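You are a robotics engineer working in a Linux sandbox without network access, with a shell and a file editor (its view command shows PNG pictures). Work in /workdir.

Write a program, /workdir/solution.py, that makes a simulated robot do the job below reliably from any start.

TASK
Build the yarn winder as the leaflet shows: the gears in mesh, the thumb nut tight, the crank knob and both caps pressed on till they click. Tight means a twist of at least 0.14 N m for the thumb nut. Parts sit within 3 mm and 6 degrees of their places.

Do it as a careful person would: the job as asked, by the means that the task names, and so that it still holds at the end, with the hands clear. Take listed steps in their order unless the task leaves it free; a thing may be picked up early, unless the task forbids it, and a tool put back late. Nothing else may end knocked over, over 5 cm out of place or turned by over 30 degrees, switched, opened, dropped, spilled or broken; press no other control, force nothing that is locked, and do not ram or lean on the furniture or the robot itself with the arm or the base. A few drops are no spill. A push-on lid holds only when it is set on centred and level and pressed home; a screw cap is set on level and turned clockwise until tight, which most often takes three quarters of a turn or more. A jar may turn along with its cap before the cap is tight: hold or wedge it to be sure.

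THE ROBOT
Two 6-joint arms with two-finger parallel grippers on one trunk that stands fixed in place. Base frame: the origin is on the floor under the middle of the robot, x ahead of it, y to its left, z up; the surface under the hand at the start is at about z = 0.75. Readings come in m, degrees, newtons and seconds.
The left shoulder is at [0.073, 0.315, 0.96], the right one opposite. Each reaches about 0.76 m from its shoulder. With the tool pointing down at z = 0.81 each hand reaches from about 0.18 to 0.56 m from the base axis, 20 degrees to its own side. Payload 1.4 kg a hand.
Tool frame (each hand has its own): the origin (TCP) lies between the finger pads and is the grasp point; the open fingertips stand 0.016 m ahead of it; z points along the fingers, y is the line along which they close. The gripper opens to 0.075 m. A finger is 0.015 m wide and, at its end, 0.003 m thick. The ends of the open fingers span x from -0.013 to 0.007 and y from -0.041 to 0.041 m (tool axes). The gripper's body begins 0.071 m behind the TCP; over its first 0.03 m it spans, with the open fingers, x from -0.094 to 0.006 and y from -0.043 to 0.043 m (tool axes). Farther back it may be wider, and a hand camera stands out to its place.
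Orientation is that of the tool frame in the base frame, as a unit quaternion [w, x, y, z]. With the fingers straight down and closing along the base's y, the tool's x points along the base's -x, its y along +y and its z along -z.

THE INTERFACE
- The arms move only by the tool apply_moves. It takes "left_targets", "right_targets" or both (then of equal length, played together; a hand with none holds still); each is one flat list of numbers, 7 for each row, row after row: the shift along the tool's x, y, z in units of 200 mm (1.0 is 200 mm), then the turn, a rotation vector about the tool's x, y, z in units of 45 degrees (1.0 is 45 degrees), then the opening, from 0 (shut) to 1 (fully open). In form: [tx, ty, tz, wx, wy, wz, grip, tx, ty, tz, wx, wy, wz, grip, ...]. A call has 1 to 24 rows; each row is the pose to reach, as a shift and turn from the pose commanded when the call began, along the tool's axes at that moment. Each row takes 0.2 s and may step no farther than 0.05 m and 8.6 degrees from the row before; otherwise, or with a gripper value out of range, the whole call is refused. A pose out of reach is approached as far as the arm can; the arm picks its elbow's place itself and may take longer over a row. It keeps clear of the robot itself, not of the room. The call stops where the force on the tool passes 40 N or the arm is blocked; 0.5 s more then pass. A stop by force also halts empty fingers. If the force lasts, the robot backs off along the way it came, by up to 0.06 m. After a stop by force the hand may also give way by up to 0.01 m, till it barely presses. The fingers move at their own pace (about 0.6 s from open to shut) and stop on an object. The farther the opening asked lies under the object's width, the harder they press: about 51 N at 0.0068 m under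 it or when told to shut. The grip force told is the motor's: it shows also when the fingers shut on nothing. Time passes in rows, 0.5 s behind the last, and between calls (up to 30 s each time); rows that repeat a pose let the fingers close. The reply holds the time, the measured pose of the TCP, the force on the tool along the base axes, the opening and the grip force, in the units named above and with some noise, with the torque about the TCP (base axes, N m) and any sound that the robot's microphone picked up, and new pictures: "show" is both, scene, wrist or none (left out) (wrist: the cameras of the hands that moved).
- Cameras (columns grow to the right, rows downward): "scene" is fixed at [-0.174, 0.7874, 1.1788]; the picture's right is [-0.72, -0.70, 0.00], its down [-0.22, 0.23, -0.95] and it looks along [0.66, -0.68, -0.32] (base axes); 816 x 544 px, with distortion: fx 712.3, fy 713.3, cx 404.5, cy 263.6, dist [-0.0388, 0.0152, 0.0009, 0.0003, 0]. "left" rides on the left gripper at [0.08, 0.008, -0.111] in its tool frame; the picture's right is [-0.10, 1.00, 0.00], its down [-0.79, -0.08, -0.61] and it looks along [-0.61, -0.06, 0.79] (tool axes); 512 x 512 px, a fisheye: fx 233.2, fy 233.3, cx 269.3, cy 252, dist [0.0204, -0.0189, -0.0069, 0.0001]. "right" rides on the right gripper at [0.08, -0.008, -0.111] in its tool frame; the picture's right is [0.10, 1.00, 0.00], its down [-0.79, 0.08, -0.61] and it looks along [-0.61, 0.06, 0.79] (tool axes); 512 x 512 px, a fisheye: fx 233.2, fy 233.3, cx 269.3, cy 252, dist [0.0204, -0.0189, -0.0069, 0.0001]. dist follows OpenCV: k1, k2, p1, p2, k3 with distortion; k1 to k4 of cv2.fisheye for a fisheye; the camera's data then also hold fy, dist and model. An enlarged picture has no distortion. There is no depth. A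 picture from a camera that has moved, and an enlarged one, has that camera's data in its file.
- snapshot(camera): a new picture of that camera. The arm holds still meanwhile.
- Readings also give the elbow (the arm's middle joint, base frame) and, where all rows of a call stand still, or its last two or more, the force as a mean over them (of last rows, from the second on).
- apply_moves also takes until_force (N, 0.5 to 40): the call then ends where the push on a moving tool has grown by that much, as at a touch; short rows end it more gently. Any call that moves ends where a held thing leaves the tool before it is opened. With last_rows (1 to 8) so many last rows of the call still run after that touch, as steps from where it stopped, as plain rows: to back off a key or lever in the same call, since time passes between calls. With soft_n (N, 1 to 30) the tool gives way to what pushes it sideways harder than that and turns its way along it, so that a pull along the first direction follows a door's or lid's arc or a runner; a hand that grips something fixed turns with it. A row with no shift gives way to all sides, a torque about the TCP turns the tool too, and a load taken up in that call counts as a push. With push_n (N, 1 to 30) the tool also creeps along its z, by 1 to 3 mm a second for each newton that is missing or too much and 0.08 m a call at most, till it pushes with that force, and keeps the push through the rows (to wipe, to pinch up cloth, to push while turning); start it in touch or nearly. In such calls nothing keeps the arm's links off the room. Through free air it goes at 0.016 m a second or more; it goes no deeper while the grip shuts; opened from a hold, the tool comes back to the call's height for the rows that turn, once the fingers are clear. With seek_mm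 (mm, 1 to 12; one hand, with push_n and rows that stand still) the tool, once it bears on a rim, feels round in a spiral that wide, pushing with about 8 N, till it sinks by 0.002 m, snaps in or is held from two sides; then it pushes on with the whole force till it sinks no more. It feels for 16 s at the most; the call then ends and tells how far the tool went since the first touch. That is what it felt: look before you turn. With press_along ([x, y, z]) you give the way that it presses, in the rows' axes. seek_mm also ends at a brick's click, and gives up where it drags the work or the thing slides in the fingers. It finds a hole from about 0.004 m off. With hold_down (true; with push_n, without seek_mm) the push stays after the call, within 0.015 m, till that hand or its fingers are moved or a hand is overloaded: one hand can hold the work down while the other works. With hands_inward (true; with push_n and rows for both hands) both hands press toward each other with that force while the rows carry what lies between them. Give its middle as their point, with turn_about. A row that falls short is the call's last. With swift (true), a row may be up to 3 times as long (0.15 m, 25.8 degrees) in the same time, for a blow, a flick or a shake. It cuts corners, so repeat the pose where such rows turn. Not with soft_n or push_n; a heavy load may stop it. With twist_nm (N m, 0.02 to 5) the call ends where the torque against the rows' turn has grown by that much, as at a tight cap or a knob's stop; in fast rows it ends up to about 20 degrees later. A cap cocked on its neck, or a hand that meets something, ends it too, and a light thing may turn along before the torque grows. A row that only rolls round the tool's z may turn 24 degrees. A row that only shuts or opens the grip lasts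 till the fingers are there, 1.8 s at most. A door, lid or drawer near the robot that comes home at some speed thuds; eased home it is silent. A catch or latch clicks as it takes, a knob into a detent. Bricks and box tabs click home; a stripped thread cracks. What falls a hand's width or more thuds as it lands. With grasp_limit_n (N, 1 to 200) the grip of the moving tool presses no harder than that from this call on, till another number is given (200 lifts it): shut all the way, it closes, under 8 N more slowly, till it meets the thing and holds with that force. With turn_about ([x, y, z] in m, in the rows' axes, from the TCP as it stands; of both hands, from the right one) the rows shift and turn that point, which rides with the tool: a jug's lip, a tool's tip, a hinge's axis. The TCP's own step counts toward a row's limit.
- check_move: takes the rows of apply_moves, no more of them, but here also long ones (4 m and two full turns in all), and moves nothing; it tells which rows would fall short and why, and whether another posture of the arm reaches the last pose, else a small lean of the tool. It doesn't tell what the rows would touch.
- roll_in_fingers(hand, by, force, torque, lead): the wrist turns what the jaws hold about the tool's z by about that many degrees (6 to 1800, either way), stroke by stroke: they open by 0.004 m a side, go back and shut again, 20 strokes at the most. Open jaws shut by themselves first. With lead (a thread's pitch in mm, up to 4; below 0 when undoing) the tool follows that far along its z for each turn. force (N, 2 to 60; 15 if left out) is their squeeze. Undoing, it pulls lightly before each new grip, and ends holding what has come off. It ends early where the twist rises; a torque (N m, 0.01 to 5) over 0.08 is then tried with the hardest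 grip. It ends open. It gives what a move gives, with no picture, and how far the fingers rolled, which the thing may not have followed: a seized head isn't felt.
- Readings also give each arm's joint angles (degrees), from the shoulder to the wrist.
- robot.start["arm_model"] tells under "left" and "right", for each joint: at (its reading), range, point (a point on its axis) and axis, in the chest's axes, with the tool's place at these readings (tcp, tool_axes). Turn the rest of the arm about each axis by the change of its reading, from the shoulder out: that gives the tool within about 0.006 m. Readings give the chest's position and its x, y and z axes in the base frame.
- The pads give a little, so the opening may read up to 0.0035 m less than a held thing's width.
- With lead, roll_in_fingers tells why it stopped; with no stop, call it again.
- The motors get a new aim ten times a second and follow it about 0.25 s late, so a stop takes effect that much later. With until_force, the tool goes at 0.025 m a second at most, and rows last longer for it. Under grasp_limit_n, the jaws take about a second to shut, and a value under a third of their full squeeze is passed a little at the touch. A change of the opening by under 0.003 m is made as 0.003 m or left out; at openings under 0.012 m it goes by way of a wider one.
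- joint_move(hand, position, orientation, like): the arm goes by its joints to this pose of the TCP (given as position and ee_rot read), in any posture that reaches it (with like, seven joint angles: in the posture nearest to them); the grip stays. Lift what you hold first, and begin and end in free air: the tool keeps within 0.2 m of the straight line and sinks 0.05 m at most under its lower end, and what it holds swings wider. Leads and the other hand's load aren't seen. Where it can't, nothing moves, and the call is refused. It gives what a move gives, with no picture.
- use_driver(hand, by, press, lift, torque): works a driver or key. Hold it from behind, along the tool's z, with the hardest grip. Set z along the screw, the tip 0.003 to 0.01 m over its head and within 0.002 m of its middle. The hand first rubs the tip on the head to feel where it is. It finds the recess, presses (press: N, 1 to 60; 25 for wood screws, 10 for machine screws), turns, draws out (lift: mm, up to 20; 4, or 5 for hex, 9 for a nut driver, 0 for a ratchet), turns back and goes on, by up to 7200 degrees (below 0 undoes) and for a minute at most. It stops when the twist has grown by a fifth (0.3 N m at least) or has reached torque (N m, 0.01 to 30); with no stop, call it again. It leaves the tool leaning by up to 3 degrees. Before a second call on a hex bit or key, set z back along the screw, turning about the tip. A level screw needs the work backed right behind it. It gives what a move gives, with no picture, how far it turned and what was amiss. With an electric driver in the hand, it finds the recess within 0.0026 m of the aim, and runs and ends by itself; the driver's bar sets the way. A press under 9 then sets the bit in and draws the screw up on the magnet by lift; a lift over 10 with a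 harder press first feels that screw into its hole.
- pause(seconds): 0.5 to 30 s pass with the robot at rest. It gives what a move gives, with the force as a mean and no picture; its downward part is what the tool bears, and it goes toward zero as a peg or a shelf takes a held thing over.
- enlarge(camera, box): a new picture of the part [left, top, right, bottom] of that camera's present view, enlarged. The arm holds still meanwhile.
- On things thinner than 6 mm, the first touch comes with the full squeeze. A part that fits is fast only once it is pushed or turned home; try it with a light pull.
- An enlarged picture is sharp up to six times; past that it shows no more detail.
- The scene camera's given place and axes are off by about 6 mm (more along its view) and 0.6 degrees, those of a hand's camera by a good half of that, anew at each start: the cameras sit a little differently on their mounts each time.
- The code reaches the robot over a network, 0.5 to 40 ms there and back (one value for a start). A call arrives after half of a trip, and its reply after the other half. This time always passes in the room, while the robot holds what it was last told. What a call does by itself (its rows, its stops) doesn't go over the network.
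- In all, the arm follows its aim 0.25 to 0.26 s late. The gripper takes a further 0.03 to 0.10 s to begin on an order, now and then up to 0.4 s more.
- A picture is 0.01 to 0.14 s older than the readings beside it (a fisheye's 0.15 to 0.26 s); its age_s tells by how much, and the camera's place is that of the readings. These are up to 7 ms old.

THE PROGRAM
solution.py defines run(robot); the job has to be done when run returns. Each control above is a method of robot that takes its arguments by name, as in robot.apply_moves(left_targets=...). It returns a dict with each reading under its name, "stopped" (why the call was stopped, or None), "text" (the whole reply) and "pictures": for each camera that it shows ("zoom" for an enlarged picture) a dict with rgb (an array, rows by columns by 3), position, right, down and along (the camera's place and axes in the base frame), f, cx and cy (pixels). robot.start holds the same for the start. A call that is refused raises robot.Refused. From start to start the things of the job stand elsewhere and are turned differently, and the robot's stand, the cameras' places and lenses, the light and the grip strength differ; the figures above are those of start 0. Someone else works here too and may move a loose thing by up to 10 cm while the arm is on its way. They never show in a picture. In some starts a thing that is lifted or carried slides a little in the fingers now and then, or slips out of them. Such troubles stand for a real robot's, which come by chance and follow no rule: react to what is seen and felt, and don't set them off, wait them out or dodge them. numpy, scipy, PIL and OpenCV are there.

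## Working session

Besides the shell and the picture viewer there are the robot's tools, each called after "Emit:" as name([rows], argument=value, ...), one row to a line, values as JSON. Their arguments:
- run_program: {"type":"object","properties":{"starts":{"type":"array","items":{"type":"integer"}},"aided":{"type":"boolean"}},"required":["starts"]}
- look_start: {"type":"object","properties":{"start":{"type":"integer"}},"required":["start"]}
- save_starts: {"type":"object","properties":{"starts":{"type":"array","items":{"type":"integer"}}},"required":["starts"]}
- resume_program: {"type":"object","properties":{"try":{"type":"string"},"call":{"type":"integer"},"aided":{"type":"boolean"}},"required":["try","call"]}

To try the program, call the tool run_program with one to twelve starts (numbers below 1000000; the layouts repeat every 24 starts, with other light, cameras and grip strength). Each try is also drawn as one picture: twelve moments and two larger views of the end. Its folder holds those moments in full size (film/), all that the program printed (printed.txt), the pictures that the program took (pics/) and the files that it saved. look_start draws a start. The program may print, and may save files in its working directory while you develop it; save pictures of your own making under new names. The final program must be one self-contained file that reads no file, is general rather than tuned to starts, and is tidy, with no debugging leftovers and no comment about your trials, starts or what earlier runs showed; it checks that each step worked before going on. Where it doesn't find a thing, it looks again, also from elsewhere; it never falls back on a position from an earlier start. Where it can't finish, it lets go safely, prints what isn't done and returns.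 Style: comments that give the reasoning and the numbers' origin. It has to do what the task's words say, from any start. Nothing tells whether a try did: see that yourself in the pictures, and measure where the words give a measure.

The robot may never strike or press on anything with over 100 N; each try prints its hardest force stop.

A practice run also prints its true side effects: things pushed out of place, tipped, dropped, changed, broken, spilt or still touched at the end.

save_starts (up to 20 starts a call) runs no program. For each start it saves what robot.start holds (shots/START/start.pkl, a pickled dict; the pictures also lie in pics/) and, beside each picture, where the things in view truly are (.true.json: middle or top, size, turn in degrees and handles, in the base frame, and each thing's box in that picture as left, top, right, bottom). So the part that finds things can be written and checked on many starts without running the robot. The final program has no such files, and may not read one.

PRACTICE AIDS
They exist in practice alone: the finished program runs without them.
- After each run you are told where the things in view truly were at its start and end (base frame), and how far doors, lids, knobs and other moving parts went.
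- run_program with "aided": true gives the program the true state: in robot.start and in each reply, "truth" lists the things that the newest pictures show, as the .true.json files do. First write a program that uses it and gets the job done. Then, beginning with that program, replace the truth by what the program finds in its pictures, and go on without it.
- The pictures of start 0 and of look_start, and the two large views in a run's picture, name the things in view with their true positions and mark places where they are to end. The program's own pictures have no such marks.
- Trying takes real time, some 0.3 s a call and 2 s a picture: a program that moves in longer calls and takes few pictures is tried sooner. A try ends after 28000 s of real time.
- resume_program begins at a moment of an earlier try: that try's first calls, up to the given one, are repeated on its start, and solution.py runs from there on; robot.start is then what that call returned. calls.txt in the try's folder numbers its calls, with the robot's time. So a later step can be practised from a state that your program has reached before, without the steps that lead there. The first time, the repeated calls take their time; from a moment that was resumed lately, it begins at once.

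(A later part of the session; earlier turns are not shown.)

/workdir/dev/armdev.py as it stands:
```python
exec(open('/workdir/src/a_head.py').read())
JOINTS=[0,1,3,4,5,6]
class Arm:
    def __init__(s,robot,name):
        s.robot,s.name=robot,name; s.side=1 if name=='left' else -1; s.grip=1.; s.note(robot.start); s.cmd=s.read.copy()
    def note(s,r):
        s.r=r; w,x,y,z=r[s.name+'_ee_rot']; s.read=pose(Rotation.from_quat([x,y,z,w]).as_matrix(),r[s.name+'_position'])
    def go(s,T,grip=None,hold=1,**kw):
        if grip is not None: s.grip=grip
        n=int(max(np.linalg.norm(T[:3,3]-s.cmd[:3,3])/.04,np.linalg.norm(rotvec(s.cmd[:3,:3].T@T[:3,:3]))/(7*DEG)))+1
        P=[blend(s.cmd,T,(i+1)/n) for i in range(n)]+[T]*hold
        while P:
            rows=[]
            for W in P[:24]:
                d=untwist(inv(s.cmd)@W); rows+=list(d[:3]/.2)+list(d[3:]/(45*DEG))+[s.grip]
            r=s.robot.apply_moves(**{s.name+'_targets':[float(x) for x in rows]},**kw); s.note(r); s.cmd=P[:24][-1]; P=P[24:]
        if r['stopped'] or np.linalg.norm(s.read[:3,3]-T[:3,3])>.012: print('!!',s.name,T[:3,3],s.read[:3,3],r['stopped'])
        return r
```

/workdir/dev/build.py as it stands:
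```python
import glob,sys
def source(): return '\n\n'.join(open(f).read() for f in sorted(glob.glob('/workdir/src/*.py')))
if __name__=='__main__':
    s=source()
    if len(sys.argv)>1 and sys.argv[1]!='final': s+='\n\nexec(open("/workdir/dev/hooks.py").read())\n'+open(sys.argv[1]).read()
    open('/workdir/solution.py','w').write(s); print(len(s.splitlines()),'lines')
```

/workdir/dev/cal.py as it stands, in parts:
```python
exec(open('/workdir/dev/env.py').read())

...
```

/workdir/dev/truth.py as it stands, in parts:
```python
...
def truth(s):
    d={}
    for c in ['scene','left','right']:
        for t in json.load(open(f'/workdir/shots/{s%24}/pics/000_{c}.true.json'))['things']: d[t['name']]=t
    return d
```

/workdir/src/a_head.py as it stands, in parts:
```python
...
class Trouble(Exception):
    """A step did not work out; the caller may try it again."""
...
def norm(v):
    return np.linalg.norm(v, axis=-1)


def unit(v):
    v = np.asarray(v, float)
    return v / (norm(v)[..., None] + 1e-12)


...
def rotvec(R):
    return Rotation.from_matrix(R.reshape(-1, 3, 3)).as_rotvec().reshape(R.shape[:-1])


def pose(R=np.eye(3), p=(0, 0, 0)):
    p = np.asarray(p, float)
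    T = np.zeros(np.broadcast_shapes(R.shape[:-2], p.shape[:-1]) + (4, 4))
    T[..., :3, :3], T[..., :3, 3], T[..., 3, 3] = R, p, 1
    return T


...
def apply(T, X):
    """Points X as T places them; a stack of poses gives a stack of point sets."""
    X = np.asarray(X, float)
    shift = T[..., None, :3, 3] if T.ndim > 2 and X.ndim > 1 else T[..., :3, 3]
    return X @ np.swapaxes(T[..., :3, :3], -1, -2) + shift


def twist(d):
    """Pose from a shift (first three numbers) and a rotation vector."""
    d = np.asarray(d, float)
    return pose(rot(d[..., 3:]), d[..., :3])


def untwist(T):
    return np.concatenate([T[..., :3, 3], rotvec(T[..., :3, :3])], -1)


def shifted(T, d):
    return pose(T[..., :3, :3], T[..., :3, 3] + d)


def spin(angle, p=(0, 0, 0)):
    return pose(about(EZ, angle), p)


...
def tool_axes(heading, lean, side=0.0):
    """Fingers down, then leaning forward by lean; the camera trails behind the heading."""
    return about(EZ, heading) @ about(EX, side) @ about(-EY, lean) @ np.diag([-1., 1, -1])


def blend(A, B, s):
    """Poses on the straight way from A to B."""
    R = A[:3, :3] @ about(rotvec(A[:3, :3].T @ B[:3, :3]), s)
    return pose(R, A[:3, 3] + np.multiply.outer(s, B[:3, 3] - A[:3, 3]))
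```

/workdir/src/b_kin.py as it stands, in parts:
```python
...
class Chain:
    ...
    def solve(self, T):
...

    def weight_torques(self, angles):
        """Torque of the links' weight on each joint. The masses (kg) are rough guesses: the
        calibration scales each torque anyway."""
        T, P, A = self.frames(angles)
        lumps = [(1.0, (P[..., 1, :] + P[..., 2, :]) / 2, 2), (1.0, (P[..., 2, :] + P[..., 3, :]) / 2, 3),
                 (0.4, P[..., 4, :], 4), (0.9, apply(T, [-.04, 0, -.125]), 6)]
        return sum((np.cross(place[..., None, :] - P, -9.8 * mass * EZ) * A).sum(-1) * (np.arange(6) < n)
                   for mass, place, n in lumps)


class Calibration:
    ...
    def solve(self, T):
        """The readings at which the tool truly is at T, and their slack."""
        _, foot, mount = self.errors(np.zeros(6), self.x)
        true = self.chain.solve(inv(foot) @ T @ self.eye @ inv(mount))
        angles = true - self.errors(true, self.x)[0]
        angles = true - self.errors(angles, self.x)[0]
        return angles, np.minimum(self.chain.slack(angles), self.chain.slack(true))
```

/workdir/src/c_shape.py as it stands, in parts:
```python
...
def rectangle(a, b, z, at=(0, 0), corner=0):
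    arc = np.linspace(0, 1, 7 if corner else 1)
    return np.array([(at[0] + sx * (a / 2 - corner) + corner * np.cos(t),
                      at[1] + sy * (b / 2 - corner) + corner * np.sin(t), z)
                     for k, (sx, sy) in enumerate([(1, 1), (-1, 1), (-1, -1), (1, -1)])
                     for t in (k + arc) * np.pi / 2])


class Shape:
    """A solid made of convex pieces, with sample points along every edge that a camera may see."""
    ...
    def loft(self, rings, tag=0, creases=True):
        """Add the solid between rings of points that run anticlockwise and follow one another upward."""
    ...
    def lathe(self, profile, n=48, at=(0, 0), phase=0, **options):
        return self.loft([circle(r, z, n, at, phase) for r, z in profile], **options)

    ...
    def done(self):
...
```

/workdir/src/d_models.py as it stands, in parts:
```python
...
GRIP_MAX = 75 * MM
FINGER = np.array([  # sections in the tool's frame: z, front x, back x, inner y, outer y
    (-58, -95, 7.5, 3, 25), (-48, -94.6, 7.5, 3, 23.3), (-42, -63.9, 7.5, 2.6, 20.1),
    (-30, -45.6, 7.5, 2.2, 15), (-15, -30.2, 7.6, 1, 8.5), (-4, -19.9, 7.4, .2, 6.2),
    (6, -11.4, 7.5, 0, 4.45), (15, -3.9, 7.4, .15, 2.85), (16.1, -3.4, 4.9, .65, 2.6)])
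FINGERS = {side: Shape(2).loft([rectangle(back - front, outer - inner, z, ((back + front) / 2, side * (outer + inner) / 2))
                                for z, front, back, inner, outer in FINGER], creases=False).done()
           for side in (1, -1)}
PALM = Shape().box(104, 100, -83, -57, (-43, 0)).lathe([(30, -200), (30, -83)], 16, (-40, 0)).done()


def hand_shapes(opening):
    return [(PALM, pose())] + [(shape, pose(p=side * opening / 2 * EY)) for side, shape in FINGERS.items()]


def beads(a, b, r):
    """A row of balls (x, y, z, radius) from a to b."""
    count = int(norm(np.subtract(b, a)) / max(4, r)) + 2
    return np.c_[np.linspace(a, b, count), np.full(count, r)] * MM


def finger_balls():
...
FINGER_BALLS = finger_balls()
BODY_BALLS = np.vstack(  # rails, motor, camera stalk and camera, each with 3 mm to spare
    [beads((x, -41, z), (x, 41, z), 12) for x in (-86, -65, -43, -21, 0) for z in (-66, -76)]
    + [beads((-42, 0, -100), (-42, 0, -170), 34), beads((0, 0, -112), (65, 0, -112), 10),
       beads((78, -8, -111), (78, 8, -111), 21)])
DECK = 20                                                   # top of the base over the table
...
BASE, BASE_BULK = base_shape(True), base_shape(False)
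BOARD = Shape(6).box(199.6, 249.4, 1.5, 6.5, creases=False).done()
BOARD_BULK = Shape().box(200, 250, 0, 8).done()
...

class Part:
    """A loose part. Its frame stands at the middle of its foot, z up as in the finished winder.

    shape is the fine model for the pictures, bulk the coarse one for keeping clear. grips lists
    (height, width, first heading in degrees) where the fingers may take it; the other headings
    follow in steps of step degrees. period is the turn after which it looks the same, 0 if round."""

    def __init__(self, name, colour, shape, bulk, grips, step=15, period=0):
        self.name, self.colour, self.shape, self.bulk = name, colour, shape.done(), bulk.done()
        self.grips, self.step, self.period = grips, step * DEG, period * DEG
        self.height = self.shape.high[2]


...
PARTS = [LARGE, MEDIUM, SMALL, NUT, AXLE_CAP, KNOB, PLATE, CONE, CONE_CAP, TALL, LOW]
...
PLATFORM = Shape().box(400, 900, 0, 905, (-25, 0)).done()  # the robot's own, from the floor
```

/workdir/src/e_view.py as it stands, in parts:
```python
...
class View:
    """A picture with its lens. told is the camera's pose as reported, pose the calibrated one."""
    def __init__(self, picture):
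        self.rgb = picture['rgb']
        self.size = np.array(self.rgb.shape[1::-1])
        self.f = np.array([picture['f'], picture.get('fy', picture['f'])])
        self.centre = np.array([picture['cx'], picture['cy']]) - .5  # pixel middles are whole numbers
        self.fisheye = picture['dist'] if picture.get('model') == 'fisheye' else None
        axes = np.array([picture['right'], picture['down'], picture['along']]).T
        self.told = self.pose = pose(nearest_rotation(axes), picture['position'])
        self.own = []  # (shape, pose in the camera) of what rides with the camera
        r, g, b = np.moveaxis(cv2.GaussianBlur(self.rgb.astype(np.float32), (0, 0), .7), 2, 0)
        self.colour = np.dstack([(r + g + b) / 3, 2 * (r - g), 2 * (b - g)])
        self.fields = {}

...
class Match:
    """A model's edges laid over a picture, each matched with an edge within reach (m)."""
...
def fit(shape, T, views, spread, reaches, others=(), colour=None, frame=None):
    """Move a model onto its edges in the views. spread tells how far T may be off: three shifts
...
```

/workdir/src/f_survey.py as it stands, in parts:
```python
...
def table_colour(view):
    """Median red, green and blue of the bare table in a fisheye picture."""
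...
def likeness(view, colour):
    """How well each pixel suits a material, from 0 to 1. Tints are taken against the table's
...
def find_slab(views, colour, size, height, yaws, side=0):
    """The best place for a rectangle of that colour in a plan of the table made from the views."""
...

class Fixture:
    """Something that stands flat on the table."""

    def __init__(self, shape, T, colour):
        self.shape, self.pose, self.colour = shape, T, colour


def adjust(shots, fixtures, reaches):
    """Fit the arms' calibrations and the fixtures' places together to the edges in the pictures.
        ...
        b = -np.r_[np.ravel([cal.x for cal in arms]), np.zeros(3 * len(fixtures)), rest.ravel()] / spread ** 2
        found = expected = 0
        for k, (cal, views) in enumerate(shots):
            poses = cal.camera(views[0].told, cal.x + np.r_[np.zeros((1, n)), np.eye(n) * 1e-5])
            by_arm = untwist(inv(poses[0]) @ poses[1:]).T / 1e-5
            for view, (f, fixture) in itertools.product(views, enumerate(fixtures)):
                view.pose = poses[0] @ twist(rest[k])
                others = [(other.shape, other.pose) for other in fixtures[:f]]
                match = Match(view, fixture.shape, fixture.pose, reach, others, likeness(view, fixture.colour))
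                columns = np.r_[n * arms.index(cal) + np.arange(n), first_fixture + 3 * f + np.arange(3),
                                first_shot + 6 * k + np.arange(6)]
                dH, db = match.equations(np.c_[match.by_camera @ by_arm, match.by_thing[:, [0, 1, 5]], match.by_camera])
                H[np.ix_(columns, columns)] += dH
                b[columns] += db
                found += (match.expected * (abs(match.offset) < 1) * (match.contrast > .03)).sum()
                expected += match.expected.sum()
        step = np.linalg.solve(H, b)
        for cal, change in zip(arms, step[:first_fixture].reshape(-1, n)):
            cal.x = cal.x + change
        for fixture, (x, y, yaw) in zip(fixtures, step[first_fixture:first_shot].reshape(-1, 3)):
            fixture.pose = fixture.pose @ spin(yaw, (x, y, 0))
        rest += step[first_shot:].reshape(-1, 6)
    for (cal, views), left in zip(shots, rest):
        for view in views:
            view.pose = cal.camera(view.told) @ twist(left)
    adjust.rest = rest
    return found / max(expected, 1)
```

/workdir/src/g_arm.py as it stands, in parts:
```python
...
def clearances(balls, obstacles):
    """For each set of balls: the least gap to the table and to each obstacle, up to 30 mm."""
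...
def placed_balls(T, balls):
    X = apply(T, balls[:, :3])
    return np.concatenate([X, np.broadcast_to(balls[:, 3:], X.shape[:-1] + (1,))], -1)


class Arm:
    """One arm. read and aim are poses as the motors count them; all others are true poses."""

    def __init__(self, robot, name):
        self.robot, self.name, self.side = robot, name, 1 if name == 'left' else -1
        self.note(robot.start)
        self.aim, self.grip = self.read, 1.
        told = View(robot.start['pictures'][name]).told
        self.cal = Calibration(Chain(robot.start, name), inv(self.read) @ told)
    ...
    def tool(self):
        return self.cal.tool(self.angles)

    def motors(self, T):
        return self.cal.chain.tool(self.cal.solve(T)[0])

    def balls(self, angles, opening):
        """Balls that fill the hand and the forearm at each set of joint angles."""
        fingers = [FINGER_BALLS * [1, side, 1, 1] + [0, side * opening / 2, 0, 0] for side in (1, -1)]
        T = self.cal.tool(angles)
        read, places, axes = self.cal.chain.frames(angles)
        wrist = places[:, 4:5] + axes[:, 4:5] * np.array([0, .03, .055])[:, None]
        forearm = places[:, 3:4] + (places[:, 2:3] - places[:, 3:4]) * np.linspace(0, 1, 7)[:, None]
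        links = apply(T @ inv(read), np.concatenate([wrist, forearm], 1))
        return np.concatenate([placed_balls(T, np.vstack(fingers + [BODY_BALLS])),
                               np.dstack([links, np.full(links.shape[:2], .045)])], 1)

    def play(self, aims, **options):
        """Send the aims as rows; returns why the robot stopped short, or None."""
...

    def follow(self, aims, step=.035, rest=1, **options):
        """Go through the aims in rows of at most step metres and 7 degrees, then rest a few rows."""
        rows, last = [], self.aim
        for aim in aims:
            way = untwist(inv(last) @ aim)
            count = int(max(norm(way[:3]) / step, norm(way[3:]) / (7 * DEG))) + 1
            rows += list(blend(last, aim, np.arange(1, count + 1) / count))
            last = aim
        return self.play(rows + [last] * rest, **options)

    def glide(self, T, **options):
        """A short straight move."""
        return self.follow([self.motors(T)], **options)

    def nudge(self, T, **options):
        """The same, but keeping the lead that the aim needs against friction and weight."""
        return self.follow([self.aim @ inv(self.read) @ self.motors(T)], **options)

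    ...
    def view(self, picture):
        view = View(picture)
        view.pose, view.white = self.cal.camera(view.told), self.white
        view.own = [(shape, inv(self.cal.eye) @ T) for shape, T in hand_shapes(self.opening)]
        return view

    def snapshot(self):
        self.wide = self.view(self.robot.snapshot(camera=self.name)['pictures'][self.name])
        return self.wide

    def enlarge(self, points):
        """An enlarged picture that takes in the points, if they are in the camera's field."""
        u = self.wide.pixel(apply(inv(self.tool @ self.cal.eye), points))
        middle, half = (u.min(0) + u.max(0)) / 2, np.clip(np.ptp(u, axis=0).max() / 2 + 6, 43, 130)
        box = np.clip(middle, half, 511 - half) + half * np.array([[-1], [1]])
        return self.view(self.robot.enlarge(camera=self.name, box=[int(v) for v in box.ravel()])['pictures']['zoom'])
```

View /workdir/m0.png

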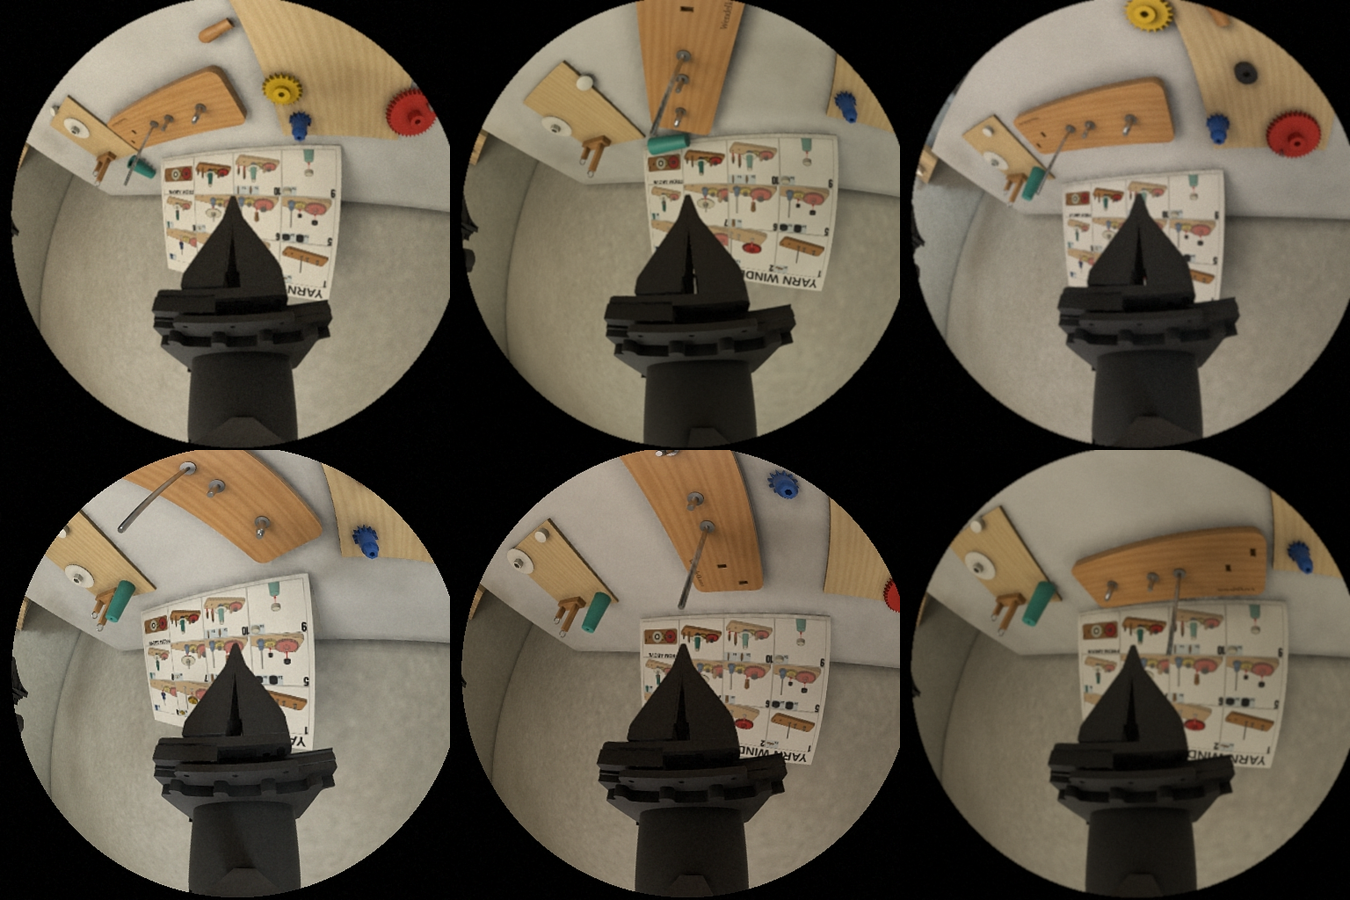

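```bash
cd /workdir && python3 - <<'E'
s=open('src/f_survey.py').read().replace("    adjust.rest = rest\n","")
s=s.replace('''class Fixture:
    """Something that stands flat on the table."""

    def __init__(self, shape, T, colour):
        self.shape, self.pose, self.colour = shape, T, colour
''','''class Fixture:
    """Something wooden that lies flat on the table."""

    def __init__(self, shape, bulk, T):
        self.shape, self.bulk, self.pose = shape, bulk, T
''').replace("likeness(view, fixture.colour)","likeness(view, 'wood')")
s+='''

def calibrate(arms, views):
    """Calibrate both arms on the base and the two boards, and return these three."""
    yaws, found, shots = np.arange(0, 180, 3) * DEG, [], []
    for arm, own in zip(arms, views):
        base = Fixture(BASE, BASE_BULK, find_slab(own, 'beech', (.29, .11), DECK * MM, yaws)[0])
        board = Fixture(BOARD, BOARD_BULK, find_slab(own, 'board', (.2, .25), 8 * MM, yaws, arm.side)[0])
        shots.append([(arm.cal, [view]) for view in own])
        adjust(shots[-1], [base, board], np.array([25, 18, 12, 8, 5, 3]) * MM)

        def fittings_seen(T):  # the outline fits either way round, the axles and slots do not
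            matches = [Match(view, BASE, T, 2 * MM) for view in own]
            return sum(m.contrast.clip(0, .15) @ ((BASE.tag[m.index] > 0) & (abs(m.offset) < 1.5)) for m in matches)
        base.pose = max((base.pose, base.pose @ spin(np.pi)), key=fittings_seen)
        found += [base, board]
    # So far each arm has a frame of its own: move the second one's onto the first one's.
    move, cal = found[0].pose @ inv(found[2].pose), arms[1].cal
    foot = pose(p=cal.chain.foot)
    cal.x[12:18] = untwist(inv(foot) @ move @ foot @ twist(cal.x[12:18]))
    found[3].pose = move @ found[3].pose
    del found[2]
    return found, adjust(shots[0] + shots[1], found, np.array([5, 3, 2, 2, 1.5, 1.5, 1, 1]) * MM)
'''
open('src/f_survey.py','w').write(s)
s=open('src/d_models.py').read()
a=s.index('FINGERS = {'); b=s.index('def beads')
s=s[:a]+'''PALM = Shape().box(104, 100, -83, -57, (-43, 0)).lathe([(30, -200), (30, -83)], 16, (-40, 0)).done()
PAD = np.array([1.5, 0, 11]) * MM  # the middle of a fingertip's pad


def fingers(opening, step=None):
    shape = Shape(step)
    for side in (1, -1):
        shape.loft([rectangle(back - front, outer - inner, z, ((back + front) / 2, side * (outer + inner + opening / MM) / 2))
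                    for z, front, back, inner, outer in FINGER], creases=False)
    return shape.done()


'''+s[b:]
s=s.replace('''        self.grips, self.step, self.period = grips, step * DEG, period * DEG
        self.height = self.shape.high[2]
''','''        self.period, self.height = period * DEG, self.shape.high[2]
        self.widths = np.array(grips)[:, 1] * MM
        # Poses of the tool in the part's frame, by grip, lean and heading.
        headings = np.arange(0, 360, step)
        self.holds = np.array([pose(tool_axes((first + headings) * DEG, LEANS[:, None]), height * MM * EZ) @ pose(p=-PAD)
                               for height, _, first in grips])
        self.kinds = max(1, period // step)  # how many headings really differ
        points = self.shape.points[::len(self.shape.points) // 150]
        self.balls = np.c_[points, np.full(len(points), 2 * MM)]
''').replace("class Part:","LEANS = np.arange(-140, 141, 10) * DEG\n\n\nclass Part:")
open('src/d_models.py','w').write(s)
s=open('src/g_arm.py').read()
s=s.replace("[(shape, inv(self.cal.eye) @ T) for shape, T in hand_shapes(self.opening)]","[(shape, inv(self.cal.eye)) for shape in (PALM, fingers(self.opening))]")
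s=s.replace('''        fingers = [FINGER_BALLS * [1, side, 1, 1] + [0, side * opening / 2, 0, 0] for side in (1, -1)]
''','''        jaws = [FINGER_BALLS * [1, side, 1, 1] + [0, side * opening / 2, 0, 0] for side in (1, -1)]
''').replace("np.vstack(fingers + [BODY_BALLS])","np.vstack(jaws + [BODY_BALLS])")
s+='''
    def measure_eye(self):
        """Find where the camera sits relative to the fingers, from a picture of them."""
        view = self.enlarge(apply(self.tool, fingers(self.opening).hull[-16:] * [1, 1, 1]) )
        view.own = []
        guess = self.cal.mount @ twist(self.cal.x[18:])
        T, _ = fit(fingers(self.opening, 2), view.pose @ inv(guess), [view], [2 * MM] * 3 + [.25 * DEG] * 3,
                   (4, 3, 2, 1.5, 1, 1, .7, .7), frame=view.pose)
        self.cal.eye = inv(T) @ view.pose

    def travel(self, goal, obstacles):
        """Go up, across and down to a pose in free air. The way is kept as low as the obstacles
        allow, so that a part which slips out does not fall far."""
        def vertical(T, top):
            rises = np.linspace(0, top - T[2, 3], int((top - T[2, 3]) / .015) + 2)
            angles = self.cal.solve(shifted(T, np.outer(rises, EZ)))[0]
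            return self.cal.chain.within_limits(angles)

        ways = []
        for extra in np.arange(0, .25, .02):
            top = max(self.tool[2, 3], goal[2, 3]) + extra
            up, down = vertical(self.tool, top), vertical(goal, top)[::-1]
            count = int(abs(up[-1] - down[0]) @ [.6, .6, .5, .3, .25, .13] / .015) + 2
            way = np.r_[up, np.linspace(up[-1], down[0], count), down]
            balls = self.balls(way, max(self.opening, self.grip * GRIP_MAX))
            if self.part:
                balls = np.concatenate([balls, placed_balls(self.cal.tool(way) @ self.hold, self.part.balls)], 1)
            gaps = clearances(balls, obstacles).min(1)
            if gaps.min() > min(gaps[0] - 2 * MM, gaps[-1] - 2 * MM, 6 * MM):
                ways.append((((1 - gaps / .025).clip(0) ** 2).sum() + 25 * extra, extra, way))
                if ways[-1][0] < 25 * (extra + .02):
                    break
        if not ways:
            raise Trouble('no clear way for the %s arm' % self.name)
        if self.play(paced(self.cal.chain.tool(min(ways, key=lambda way: way[:2])[2]), self.aim) + [self.motors(goal)] * 2):
            raise Trouble('the %s arm met something on its way' % self.name)
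'''
s=s.replace('''        rows, last = [], self.aim
        for aim in aims:
            way = untwist(inv(last) @ aim)
            count = int(max(norm(way[:3]) / step, norm(way[3:]) / (7 * DEG))) + 1
            rows += list(blend(last, aim, np.arange(1, count + 1) / count))
            last = aim
        return self.play(rows + [last] * rest, **options)
''','''        return self.play(paced(aims, self.aim, step) + [aims[-1]] * rest, **options)
''').replace("def follow(self, aims, step=.035,","def follow(self, aims, step=.02,")
s=s.replace('''class Arm:''','''def paced(aims, start, step=.035):
    """Evenly spaced poses along the aims, at most step metres and 6.5 degrees apart."""
    aims = np.concatenate([[start], aims])
    moves = untwist(inv(aims[:-1]) @ aims[1:])
    lengths = np.maximum(norm(moves[:, :3]) / step, norm(moves[:, 3:]) / (6.5 * DEG)) + 1e-6
    ends = np.cumsum(lengths)
    marks = np.linspace(0, ends[-1], int(ends[-1]) + 2)[1:]
    return [blend(aims[k], aims[k + 1], 1 - (ends[k] - mark) / lengths[k]) for mark, k in zip(marks, np.searchsorted(ends, marks))]


class Arm:''')
s=s.replace("view = self.enlarge(apply(self.tool, fingers(self.opening).hull[-16:] * [1, 1, 1]) )","view = self.enlarge(apply(self.tool, np.array([(0, -40, 16), (0, 40, 16), (0, 0, -40)]) * MM))")
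open('src/g_arm.py','w').write(s)
s=open('src/b_kin.py').read()
s=s.replace('''    def weight_torques(self''','''    def within_limits(self, angles):
        low, high = self.limits.T + [[2 * DEG], [-2 * DEG]]
        low[2] = -60 * DEG  # keeps the elbow bent by 16 degrees
        return np.clip(angles, low, high)

    def weight_torques(self''')
open('src/b_kin.py','w').write(s)
E
cat > src/h_plan.py <<'E'
# ---------------------------------------------------------------- choosing how to hold a part

JAW_ROOM = 10 * MM  # how much wider than a part the fingers open around it


def pose_costs(arm, tools, opening, obstacles, rise):
    """How awkward each pose of the tool is; infinite if it is out of reach or touches something.
    The pose that lies higher by rise has to be in reach as well."""
    costs = np.full(len(tools), np.inf)
    index = np.flatnonzero((tools[:, 2, 2] < .3) & (abs(tools[:, 2, 1]) < .45) & (arm.cal.chain.slack(arm.cal.chain.solve(tools)) > -12 * DEG))
    if len(index):
        angles, slack = arm.cal.solve(tools[index])
        slack = np.minimum(slack, arm.cal.solve(shifted(tools[index], rise * EZ))[1])
        index, angles, slack = (a[slack > 1 * DEG] for a in (index, angles, slack))
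    if len(index):
        gaps = clearances(arm.balls(angles, opening), obstacles)
        cost = (2 * (1 - slack / (14 * DEG)).clip(0) ** 2 + 2 * ((1 - gaps / (8 * MM)).clip(0) ** 2).sum(1)
                + 1 + tools[index, 2, 2] + 2 * abs(tools[index, 2, 1]) + .1 * (angles[:, 4:] ** 2).sum(1))
        costs[index] = np.where(gaps.min(1) > .7 * MM, cost, np.inf)
    return costs


def hold_costs(arm, part, T, obstacles, rise):
    """The same for every hold on a part at T, indexed by grip, lean, repeat and kind of heading."""
    costs = [pose_costs(arm, (T @ holds).reshape(-1, 4, 4), width + JAW_ROOM, obstacles + [(part.bulk, T)], rise)
             for holds, width in zip(part.holds, part.widths)]
    return np.reshape(costs, part.holds.shape[:2] + (-1, part.kinds))
E
cat > src/j_job.py <<'E'
# ---------------------------------------------------------------- the job

SURVEY = [  # for the left hand: x, y, z, heading, lean, sideways lean
    (.42, .42, .98, 15, 10, 0), (.48, .30, .97, 0, 25, 0), (.36, .24, .97, -10, 0, 20), (.36, .16, .97, -70, 10, 0),
    (.45, .06, .97, -30, 15, 0), (.40, .10, .97, 20, 15, 0), (.44, .16, .96, -20, 35, -15), (.33, .10, .97, -35, 5, 0)]
PARK = (.28, .47, 1., 30, 5, 0)


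def station(arm, x, y, z, heading, lean, side):
    return pose(tool_axes(arm.side * heading * DEG, lean * DEG, arm.side * side * DEG), (x, arm.side * y, z))


class Job:
    def __init__(self, robot):
        self.robot = robot
        self.arms = [Arm(robot, name) for name in ('left', 'right')]
        self.fixtures, self.furniture = [], [(PLATFORM, pose())]
        self.places = {}  # the pose of each part that is not in a hand

    def obstacles(self, without=None):
        return ([(fixture.bulk, fixture.pose) for fixture in self.fixtures] + self.furniture
                + [(part.bulk, T) for part, T in self.places.items() if part is not without])

    def survey(self):
        views = []
        for arm in self.arms:
            arm.follow([station(arm, *PARK)], .035)
        for arm in self.arms:
            arm.grip, own, mounts = 0, [], []
            for where in SURVEY:
                arm.follow([station(arm, *where)], .035, rest=3)
                own.append(arm.snapshot())
                mounts.append(untwist(inv(arm.read) @ own[-1].told))
            arm.grip = .4
            arm.follow([station(arm, *PARK)], .035, rest=3)
            arm.cal.mount = arm.cal.eye = twist(np.mean(mounts, 0))
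            arm.white = np.median([unit(table_colour(view)) for view in own], 0)
            for view in own:
                view.white = arm.white
            views.append(own)
        self.fixtures, quality = calibrate(self.arms, views)
        self.base = self.fixtures[0]
        for arm in self.arms:
            arm.measure_eye()
        self.views = views[0] + views[1]
        return quality
E
cat > dev/hooks.py <<'E'
import sys,pickle,time,os,glob; sys.path.insert(0,'/workdir/dev')
np.set_printoptions(precision=2,suppress=True,linewidth=200)
class Tap:
    "counts calls, keeps the newest truth"
    def __init__(s,robot): s.r=robot; s.start=robot.start; s.Refused=robot.Refused; s.n=0; s.truth={}; s.keep(robot.start); s.t0=time.time(); s.time=0
    def keep(s,r):
        s.time=r.get('time',getattr(s,'time',0))
        t=r.get('truth') or []
        if isinstance(t,dict): t=[x for v in t.values() for x in (v['things'] if isinstance(v,dict) else v if isinstance(v,list) else [])]
        for x in t: s.truth[x['name']]=x
    def __getattr__(s,k):
        f=getattr(s.r,k)
        def g(**kw):
            r=f(**kw); s.n+=1; s.keep(r); return r
        return g
def gauge(job,d):
    "true frame -> my frame"
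    A=np.array([f.pose[:2,3] for f in job.fixtures[:3]]); B=np.array([d[k]['centre'][:2] for k in('yarn winder base','gear board','cone board')])
    a=(A-A.mean(0))@[1,1j]; b=(B-B.mean(0))@[1,1j]
    return inv(pose(p=np.r_[B.mean(0),0])@spin(np.angle((b*a.conj()).sum()))@pose(p=-np.r_[A.mean(0),0]))
class Pk(pickle.Pickler):
    def persistent_id(s,o):
        if isinstance(o,Tap): return 'robot'
        if isinstance(o,Part): return o.name
        if isinstance(o,Shape):
            for k,v in globals().items():
                if v is o and k.isupper(): return k
            for p in PARTS:
                if p.shape is o: return p.name+':shape'
                if p.bulk is o: return p.name+':bulk'
    def reducer_override(s,o):
        if isinstance(o,View): return (_view,({k:v for k,v in o.__dict__.items() if k not in('fields','colour')},))
        if type(o).__name__ in('Job','Arm','Fixture','Calibration','Chain','Shape') : return (_make,(type(o).__name__,),o.__dict__)
        if o is _view or o is _make: return (_glob,(o.__name__,))
        return NotImplemented
def _view(d):
    v=View.__new__(View); v.__dict__.update(d); v.prepare(); return v
def _make(k): return globals()[k].__new__(globals()[k])
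import devglob; devglob.G=globals(); _glob=devglob.glob_
def save(o,fn): Pk(open(fn,'wb')).dump(o)
def load(fn,robot=None):
    u=pickle.Unpickler(open(fn,'rb'))
    def pl(k):
        if k=='robot': return robot
        if k in globals(): return globals()[k]
        n,_,a=k.partition(':'); p=[p for p in PARTS if p.name==n][0]; return getattr(p,a) if a else p
    u.persistent_load=pl; return u.load()
def mm(T): return np.r_[T[:3,3]*1e3,rotvec(T[:3,:3])/DEG]
def checkpoint(job,tag=''): save(job,f'job{job.robot.n}.pkl'); print('[checkpoint',job.robot.n,tag,round(job.robot.time),'s]')
def resume(robot,fn):
    robot=Tap(robot); job=load('/workdir/runs/'+fn,robot); robot.n=int(fn.split('job')[1][:-4]); return job
E
cat > dev/devglob.py <<'E'
G={}
def glob_(k): return G[k]
E
python3 - <<'E'
s=open('/workdir/src/e_view.py').read()
s=s.replace('''camera
        r, g, b =''','''camera
        self.prepare()

    def prepare(self):
        r, g, b =''')
open('/workdir/src/e_view.py','w').write(s)
s=open('/workdir/dev/env.py').read()
s+="\nexec(open('/workdir/dev/hooks.py').read())\n"
open('/workdir/dev/env.py','w').write(s)
E
cat > dev/p1.py <<'E'
def run(robot):
    robot=Tap(robot); job=Job(robot); print('q',job.survey()); print(type(robot.start.get('truth')),list(robot.truth)); 
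    from truth import truth
    d=truth(3); G=gauge(job,d)
    for p in PARTS:
        t=d[p.name]; job.places[p]=G@spin(t['yaw']*DEG,t['centre'][:2]+[t['foot_top_z'][0]])
    checkpoint(job)
    L=job.arms[0]; B=job.base.pose
    # free-air settling and small steps
    p=apply(B,np.array([-55,30,60])*MM); T=pose(tool_axes(-20*DEG,20*DEG),p)@pose(p=-PAD)
    L.grip=0; L.travel(T,job.obstacles()); print('arrive',mm(L.tool)[:3]-T[:3,3]*1e3,mm(inv(T)@L.tool)[3:],L.force)
    for k in range(5): L.nudge(T); print('nudge',mm(L.tool)[:3]-T[:3,3]*1e3,mm(inv(T)@L.tool)[3:],'lead',mm(L.aim)[:3]-mm(L.read)[:3],L.force)
    for ax in (EX,EY,EZ):
        p0=L.read[:3,3].copy(); a0=L.aim; out=[]
        for s in (.5,1,1.5,2,3,2,1,0,-1,-2,0):
            L.play([shifted(a0,s*MM*ax)]*2); out.append(((L.read[:3,3]-p0)*1e3).round(1).tolist())
        print(ax,out)
    # press on the deck
    low=lambda:(apply(L.tool,fingers(0).hull)[:,2].min()-TABLE)*1e3
    L.glide(shifted(T,-(low()-26)*MM*EZ)); a0=L.aim
    for s in (0,2,4,6,8,10,12,14,17,20,24,28,20,12,6,0):
        st=L.play([shifted(a0,-s*MM*EZ)]*3); print(s,'low %.1f'%low(),'lead',mm(L.aim)[:3]-mm(L.read)[:3],mm(inv(T)@L.tool)[3:],L.reply['left_mean force'],st)
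        if st: print(L.reply['text']); break
    L.glide(shifted(T,-.02*EZ)); print('low',low(),L.force)
    for uf in (3,8):
        a=L.aim; st=L.follow([shifted(L.aim,-.03*EZ)],.003,until_force=uf); print(uf,st,'low %.1f'%low(),L.force); print(L.reply['text'].split('time')[0])
        r0=L.read; L.play([L.aim]*3); print('still',mm(inv(r0)@L.read),L.force)
        L.play([shifted(L.aim,.01*EZ)]*3); print('up10',(L.read-r0)[:3,3]*1e3,L.force)
        L.glide(shifted(T,-.02*EZ)); print('back',mm(L.tool)[:3]-T[:3,3]*1e3)
    L.glide(T)
E
python3 dev/build.py dev/p1.py
```

```text
1084 lines
```

Emit:
run_program(starts=[3], aided=true)

```text
start 3: the program ran to its end; ended at 123 s after 104 calls; force stops 0; side effects: none; picture: runs/008_start3/film.png
truly, at the start (base frame, m): yarn winder base middle [0.506, -0.036, 0.827], turned -53.0 degrees; large gear middle [0.567, 0.285, 0.77], turned -90.0 degrees; medium gear middle [0.493, 0.164, 0.767], turned -87.0 degrees; small gear middle [0.427, 0.173, 0.779], turned 89.0 degrees; yarn plate middle [0.439, -0.412, 0.766], turned 43.0 degrees; winding cone middle [0.592, -0.26, 0.8], turned -36.0 degrees; tall yarn guide middle [0.602, -0.326, 0.814], turned -90.0 degrees; short yarn guide middle [0.602, -0.386, 0.794], turned -90.0 degrees; thumb nut middle [0.419, 0.336, 0.765], turned 3.0 degrees; axle cap middle [0.439, 0.284, 0.764], turned -9.0 degrees; crank knob middle [0.393, 0.286, 0.768], turned 40.0 degrees; cone cap middle [0.55, -0.323, 0.764], turned -158.0 degrees; cone board middle [0.507, -0.316, 0.762], turned -90.0 degrees; gear board middle [0.505, 0.245, 0.754], turned -90.0 degrees
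truly, at the end (base frame, m): yarn winder base middle [0.506, -0.036, 0.827], turned -53.0 degrees; large gear middle [0.567, 0.285, 0.77], turned -90.0 degrees; medium gear middle [0.493, 0.164, 0.767], turned -87.0 degrees; small gear middle [0.427, 0.173, 0.779], turned 89.0 degrees; yarn plate middle [0.439, -0.412, 0.766], turned 43.0 degrees; winding cone middle [0.592, -0.26, 0.8], turned -36.0 degrees; tall yarn guide middle [0.602, -0.326, 0.814], turned -90.0 degrees; short yarn guide middle [0.602, -0.386, 0.794], turned -90.0 degrees; thumb nut middle [0.419, 0.336, 0.765], turned 3.0 degrees; axle cap middle [0.439, 0.284, 0.764], turned -9.0 degrees; crank knob middle [0.393, 0.286, 0.768], turned 40.0 degrees; cone cap middle [0.55, -0.323, 0.764], turned -158.0 degrees; gear board middle [0.505, 0.245, 0.754], turned -90.0 degrees; yarn winder leaflet middle [0.766, -0.096, 0.883], turned -88.0 degrees; cone board middle [0.507, -0.316, 0.762], turned -90.0 degrees
0.8, -0.5, 2.0], [-0.4, -0.1, 0.7], [-2.2, 0.6, -0.3], [-3.0, 0.9, 1.0], [-1.9, 1.0, 1.8]]
[0. 1. 0.] [[0.0, 0.0, 0.1], [0.6, 0.5, 0.2], [0.6, 0.4, 0.3], [0.7, 0.7, 0.4], [0.7, 1.9, -0.5], [0.5, 1.4, -0.5], [0.5, 0.8, -0.6], [1.1, -0.2, 0.6], [1.2, -1.0, 1.2], [1.8, -1.9, 2.7], [2.2, -1.0, 2.7]]
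[0. 0. 1.] [[0.0, 0.3, 0.2], [0.0, 0.3, 0.2], [-0.4, 0.4, 0.1], [-0.3, 0.4, 0.1], [-0.7, 0.3, 0.2], [-0.7, 0.1, 0.2], [-0.4, 0.7, 0.1], [-1.6, -0.1, -1.2], [-0.2, 1.0, -1.1], [-0.7, 0.3, -1.3], [-0.9, 0.2, -1.2]]
0 low 29.5 lead [-0.7  -0.41 -5.13] [ 0.18 -0.48  0.  ] [-0.25, 0.04, 0.5] None
2 low 27.8 lead [-1.3  -0.21 -5.43] [ 0.17 -0.59  0.01] [-1.74, 1.02, 1.02] None
4 low 25.0 lead [-1.4   0.09 -4.63] [ 0.17 -0.59  0.01] [0.25, -0.17, 0.76] None
6 low 22.9 lead [-1.3   0.09 -4.53] [ 0.18 -0.48  0.  ] [-1.55, 0.8, 0.91] None
8 low 21.6 lead [-1.7   0.09 -5.23] [ 0.18 -0.48  0.  ] [0.22, -0.19, 0.97] None
10 low 20.5 lead [-1.5   0.09 -6.13] [ 0.19 -0.48  0.  ] [2.41, -0.94, 2.42] None
12 low 20.3 lead [-1.3   0.49 -7.93] [ 0.18 -0.49  0.  ] [-0.85, 0.54, 3.0] None
14 low 20.3 lead [-1.5   0.19 -9.93] [ 0.18 -0.48  0.  ] [-0.51, 0.14, 3.71] None
17 low 20.1 lead [ -1.5    0.19 -12.73] [ 0.17 -0.6   0.01] [1.6, -0.93, 4.52] None
20 low 20.0 lead [ -1.3    0.29 -15.63] [ 0.17 -0.6   0.01] [-3.76, 2.48, 4.89] None
24 low 19.6 lead [ -2.9    1.09 -19.23] [ 0.22 -0.96  0.02] [-0.09, -0.21, 6.8] None
28 low 19.4 lead [ -3.2    1.39 -23.03] [ 0.2  -1.08  0.02] [-1.9, 1.02, 7.48] None
20 low 19.9 lead [ -3.3    1.19 -15.53] [ 0.19 -1.08 -0.09] [2.27, -1.85, 4.44] None
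12 low 20.2 lead [-3.2   0.99 -7.83] [ 0.17 -1.19 -0.09] [1.2, -0.83, 1.28] None
6 low 21.5 lead [-3.2   0.89 -3.13] [ 0.17 -1.19 -0.09] [1.01, -0.59, -0.75] None
0 low 20.8 lead [-1.3  -0.61  3.57] [ 0.17 -0.6   0.01] [0.11, -0.21, -1.41] None
low 28.855958174080488 [ 0.6  0.5 -0.1]
3 stopped in row 3 (left hand): the force on the tool changed by as much as was asked; the commanded pose now lies on the row's line, as far along as the tool got low 29.4 [ 3.1 -0.7 -0.1]

still [-2.64  0.28 -0.43  0.03 -0.25 -0.23] [-0.8  0.2 -0.2]
up10 [0.7 0.4 4.7] [-0.3  0.3 -0.4]
back [  2.17   0.45 -18.67]
8 stopped in row 10 (left hand): the force on the tool changed by as much as was asked; the commanded pose now lies on the row's line, as far along as the tool got low 21.1 [ 3.3 -1.4  1.3]

still [ 1.02  0.16  0.47 -0.01  0.23 -0.25] [-5.   3.8  0.7]
up10 [-3.1  2.8  1. ] [ 0.5 -0.6 -1.3]
back [ -1.28   1.18 -26.71]
```

```bash
cd /workdir && head -12 runs/008_start3/printed.txt; wc -l solution.py
```

```text
q 0.9215463711023569
<class 'list'> ['yarn winder base', 'large gear', 'medium gear', 'small gear', 'yarn plate', 'winding cone', 'tall yarn guide', 'short yarn guide', 'thumb nut', 'axle cap', 'crank knob', 'cone cap', 'cone board', 'gear board', 'yarn winder leaflet']
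[checkpoint 38  49 s]
arrive [ 2.72 -0.76  5.36] [ 0.12 -0.59 -0.21] [-0.1 -0.5  1.2]
nudge [-0.63  0.16 -2.39] [-0.02  0.14  0.27] lead [-2.17  0.59 -2.97] [-0.7  0.2 -1.8]
nudge [-1.51  1.06 -1.77] [-0.18  0.4  -0.2 ] lead [-0.61 -0.44 -1.18] [-0.2  0.5 -0.4]
nudge [-0.52  0.44 -1.38] [-0.13  0.29  0.16] lead [-0.08 -0.87  0.22] [-0.8 -0.5 -0.1]
nudge [ 0.26  0.25 -2.19] [0.06 0.01 0.14] lead [-0.34 -1.09  2.42] [ 1.4 -0.4 -0.4]
nudge [-0.04  0.25 -1.69] [0.06 0.01 0.14] lead [-0.31 -1.31  4.12] [ 1.  -0.8 -1.2]
[1. 0. 0.] [[-0.3, 0.4, 0.0], [-0.3, 0.3, 0.0], [0.1, 0.5, 0.2], [0.6, 0.2, 1.1], [1.7, -0.3, 2.2], [1.7, -0.3, 2.2], [0.8, -0.5, 2.0], [-0.4, -0.1, 0.7], [-2.2, 0.6, -0.3], [-3.0, 0.9, 1.0], [-1.9, 1.0, 1.8]]
[0. 1. 0.] [[0.0, 0.0, 0.1], [0.6, 0.5, 0.2], [0.6, 0.4, 0.3], [0.7, 0.7, 0.4], [0.7, 1.9, -0.5], [0.5, 1.4, -0.5], [0.5, 0.8, -0.6], [1.1, -0.2, 0.6], [1.2, -1.0, 1.2], [1.8, -1.9, 2.7], [2.2, -1.0, 2.7]]
[0. 0. 1.] [[0.0, 0.3, 0.2], [0.0, 0.3, 0.2], [-0.4, 0.4, 0.1], [-0.3, 0.4, 0.1], [-0.7, 0.3, 0.2], [-0.7, 0.1, 0.2], [-0.4, 0.7, 0.1], [-1.6, -0.1, -1.2], [-0.2, 1.0, -1.1], [-0.7, 0.3, -1.3], [-0.9, 0.2, -1.2]]
1084 solution.py
```

```bash
cd /workdir
cat > dev/p1.py <<'E'
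def run(robot):
    robot=Tap(robot); job=Job(robot); log=[]; rng=np.random.default_rng(1)
    for a in job.arms:
      for w in [(.40,.42,.87,15,10,0),(.56,.40,.9,0,45,0),(.30,.35,.95,-50,0,0)]:
        a.follow([station(a,*w)],.035,rest=2); q0=a.cal.chain.solve(a.aim); sg=rng.choice([-1,1],6)
        for s in [0,1.5,1.3,1.1,.9,.7,.5,.3,0,-.4,-1.5,-1.3,-1.1,-.9,-.7,-.5,-.3,0,.4,.4,.5,.6]:
            q=q0+s*DEG*sg*[1,1,1,1.5,1.5,1.5]; a.play([a.cal.chain.tool(q)]*2)
            log.append((a.name,q,a.angles,a.reply[a.name+'_joint angles'],np.r_[a.force,a.reply[a.name+'_ft_torque']]))
      a.follow([station(a,*PARK)],.035)
    pickle.dump(log,open('id.pkl','wb'))
E
python3 dev/build.py dev/p1.py
```

```text
1064 lines
```

Emit:
run_program(starts=[2,20])

```text
start 2: the program ran to its end; ended at 142 s after 140 calls; force stops 0; side effects: none; picture: runs/009_start2/film.png
truly, at the start (base frame, m): yarn winder base middle [0.363, 0.124, 0.827], turned -158.0 degrees; large gear middle [0.471, 0.421, 0.77], turned -150.0 degrees; medium gear middle [0.291, 0.382, 0.767], turned -88.0 degrees; small gear middle [0.49, 0.28, 0.779], turned -90.0 degrees; yarn plate middle [0.377, -0.259, 0.766], turned -49.0 degrees; winding cone middle [0.477, -0.167, 0.8], turned -168.0 degrees; tall yarn guide middle [0.477, -0.217, 0.814], turned -97.0 degrees; short yarn guide middle [0.47, -0.276, 0.794], turned -97.0 degrees; thumb nut middle [0.312, 0.46, 0.757], turned 104.0 degrees; axle cap middle [0.349, 0.389, 0.764], turned -80.0 degrees; crank knob middle [0.39, 0.281, 0.768], turned -152.0 degrees; cone cap middle [0.273, -0.145, 0.764], turned 84.0 degrees; gear board middle [0.405, 0.345, 0.754], turned -90.0 degrees; cone board middle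 [0.384, -0.195, 0.762], turned -97.0 degrees; yarn winder leaflet middle [0.662, -0.018, 0.883], turned -88.0 degrees
truly, at the end (base frame, m): yarn winder base middle [0.363, 0.124, 0.827], turned -158.0 degrees; large gear middle [0.471, 0.421, 0.77], turned -150.0 degrees; medium gear middle [0.291, 0.382, 0.767], turned -88.0 degrees; small gear middle [0.49, 0.28, 0.779], turned -90.0 degrees; yarn plate middle [0.377, -0.259, 0.766], turned -49.0 degrees; winding cone middle [0.477, -0.167, 0.8], turned -168.0 degrees; tall yarn guide middle [0.477, -0.217, 0.814], turned -97.0 degrees; short yarn guide middle [0.47, -0.276, 0.794], turned -97.0 degrees; thumb nut middle [0.312, 0.46, 0.757], turned 104.0 degrees; axle cap middle [0.349, 0.389, 0.764], turned -80.0 degrees; crank knob middle [0.39, 0.281, 0.768], turned -152.0 degrees; cone cap middle [0.273, -0.145, 0.764], turned 84.0 degrees; gear board middle [0.405, 0.345, 0.754], turned -90.0 degrees; cone board middle [0.384, -0.195, 0.762], turned -97.0 degrees

start 20: the program ran to its end; ended at 145 s after 140 calls; force stops 0; side effects: none; picture: runs/009_start20/film.png
truly, at the start (base frame, m): yarn winder base middle [0.394, 0.114, 0.827], turned -22.0 degrees; large gear middle [0.431, 0.507, 0.768], turned -151.0 degrees; medium gear middle [0.297, 0.408, 0.767], turned -49.0 degrees; small gear middle [0.313, 0.321, 0.779], turned -178.0 degrees; yarn plate middle [0.35, -0.265, 0.766], turned 32.0 degrees; winding cone middle [0.485, -0.142, 0.8], turned -107.0 degrees; tall yarn guide middle [0.477, -0.215, 0.814], turned -84.0 degrees; short yarn guide middle [0.484, -0.275, 0.794], turned -84.0 degrees; thumb nut middle [0.331, 0.524, 0.757], turned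 -144.0 degrees; axle cap middle [0.392, 0.409, 0.764], turned -73.0 degrees; crank knob middle [0.332, 0.274, 0.76], turned 32.0 degrees; cone cap middle [0.414, -0.124, 0.764], turned 104.0 degrees; gear board middle [0.405, 0.395, 0.754], turned -90.0 degrees; cone board middle [0.382, -0.216, 0.762], turned -84.0 degrees; yarn winder leaflet middle [0.677, 0.213, 0.883], turned -90.0 degrees
truly, at the end (base frame, m): yarn winder base middle [0.394, 0.114, 0.827], turned -22.0 degrees; large gear middle [0.431, 0.507, 0.768], turned -151.0 degrees; medium gear middle [0.297, 0.408, 0.767], turned -49.0 degrees; small gear middle [0.313, 0.321, 0.779], turned -178.0 degrees; yarn plate middle [0.35, -0.265, 0.766], turned 32.0 degrees; winding cone middle [0.485, -0.142, 0.8], turned -107.0 degrees; tall yarn guide middle [0.477, -0.215, 0.814], turned -84.0 degrees; short yarn guide middle [0.484, -0.275, 0.794], turned -84.0 degrees; thumb nut middle [0.331, 0.524, 0.757], turned -144.0 degrees; axle cap middle [0.392, 0.409, 0.764], turned -73.0 degrees; crank knob middle [0.332, 0.274, 0.76], turned 32.0 degrees; cone cap middle [0.414, -0.124, 0.764], turned 104.0 degrees; gear board middle [0.405, 0.395, 0.754], turned -90.0 degrees; cone board middle [0.382, -0.216, 0.762], turned -84.0 degrees
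```

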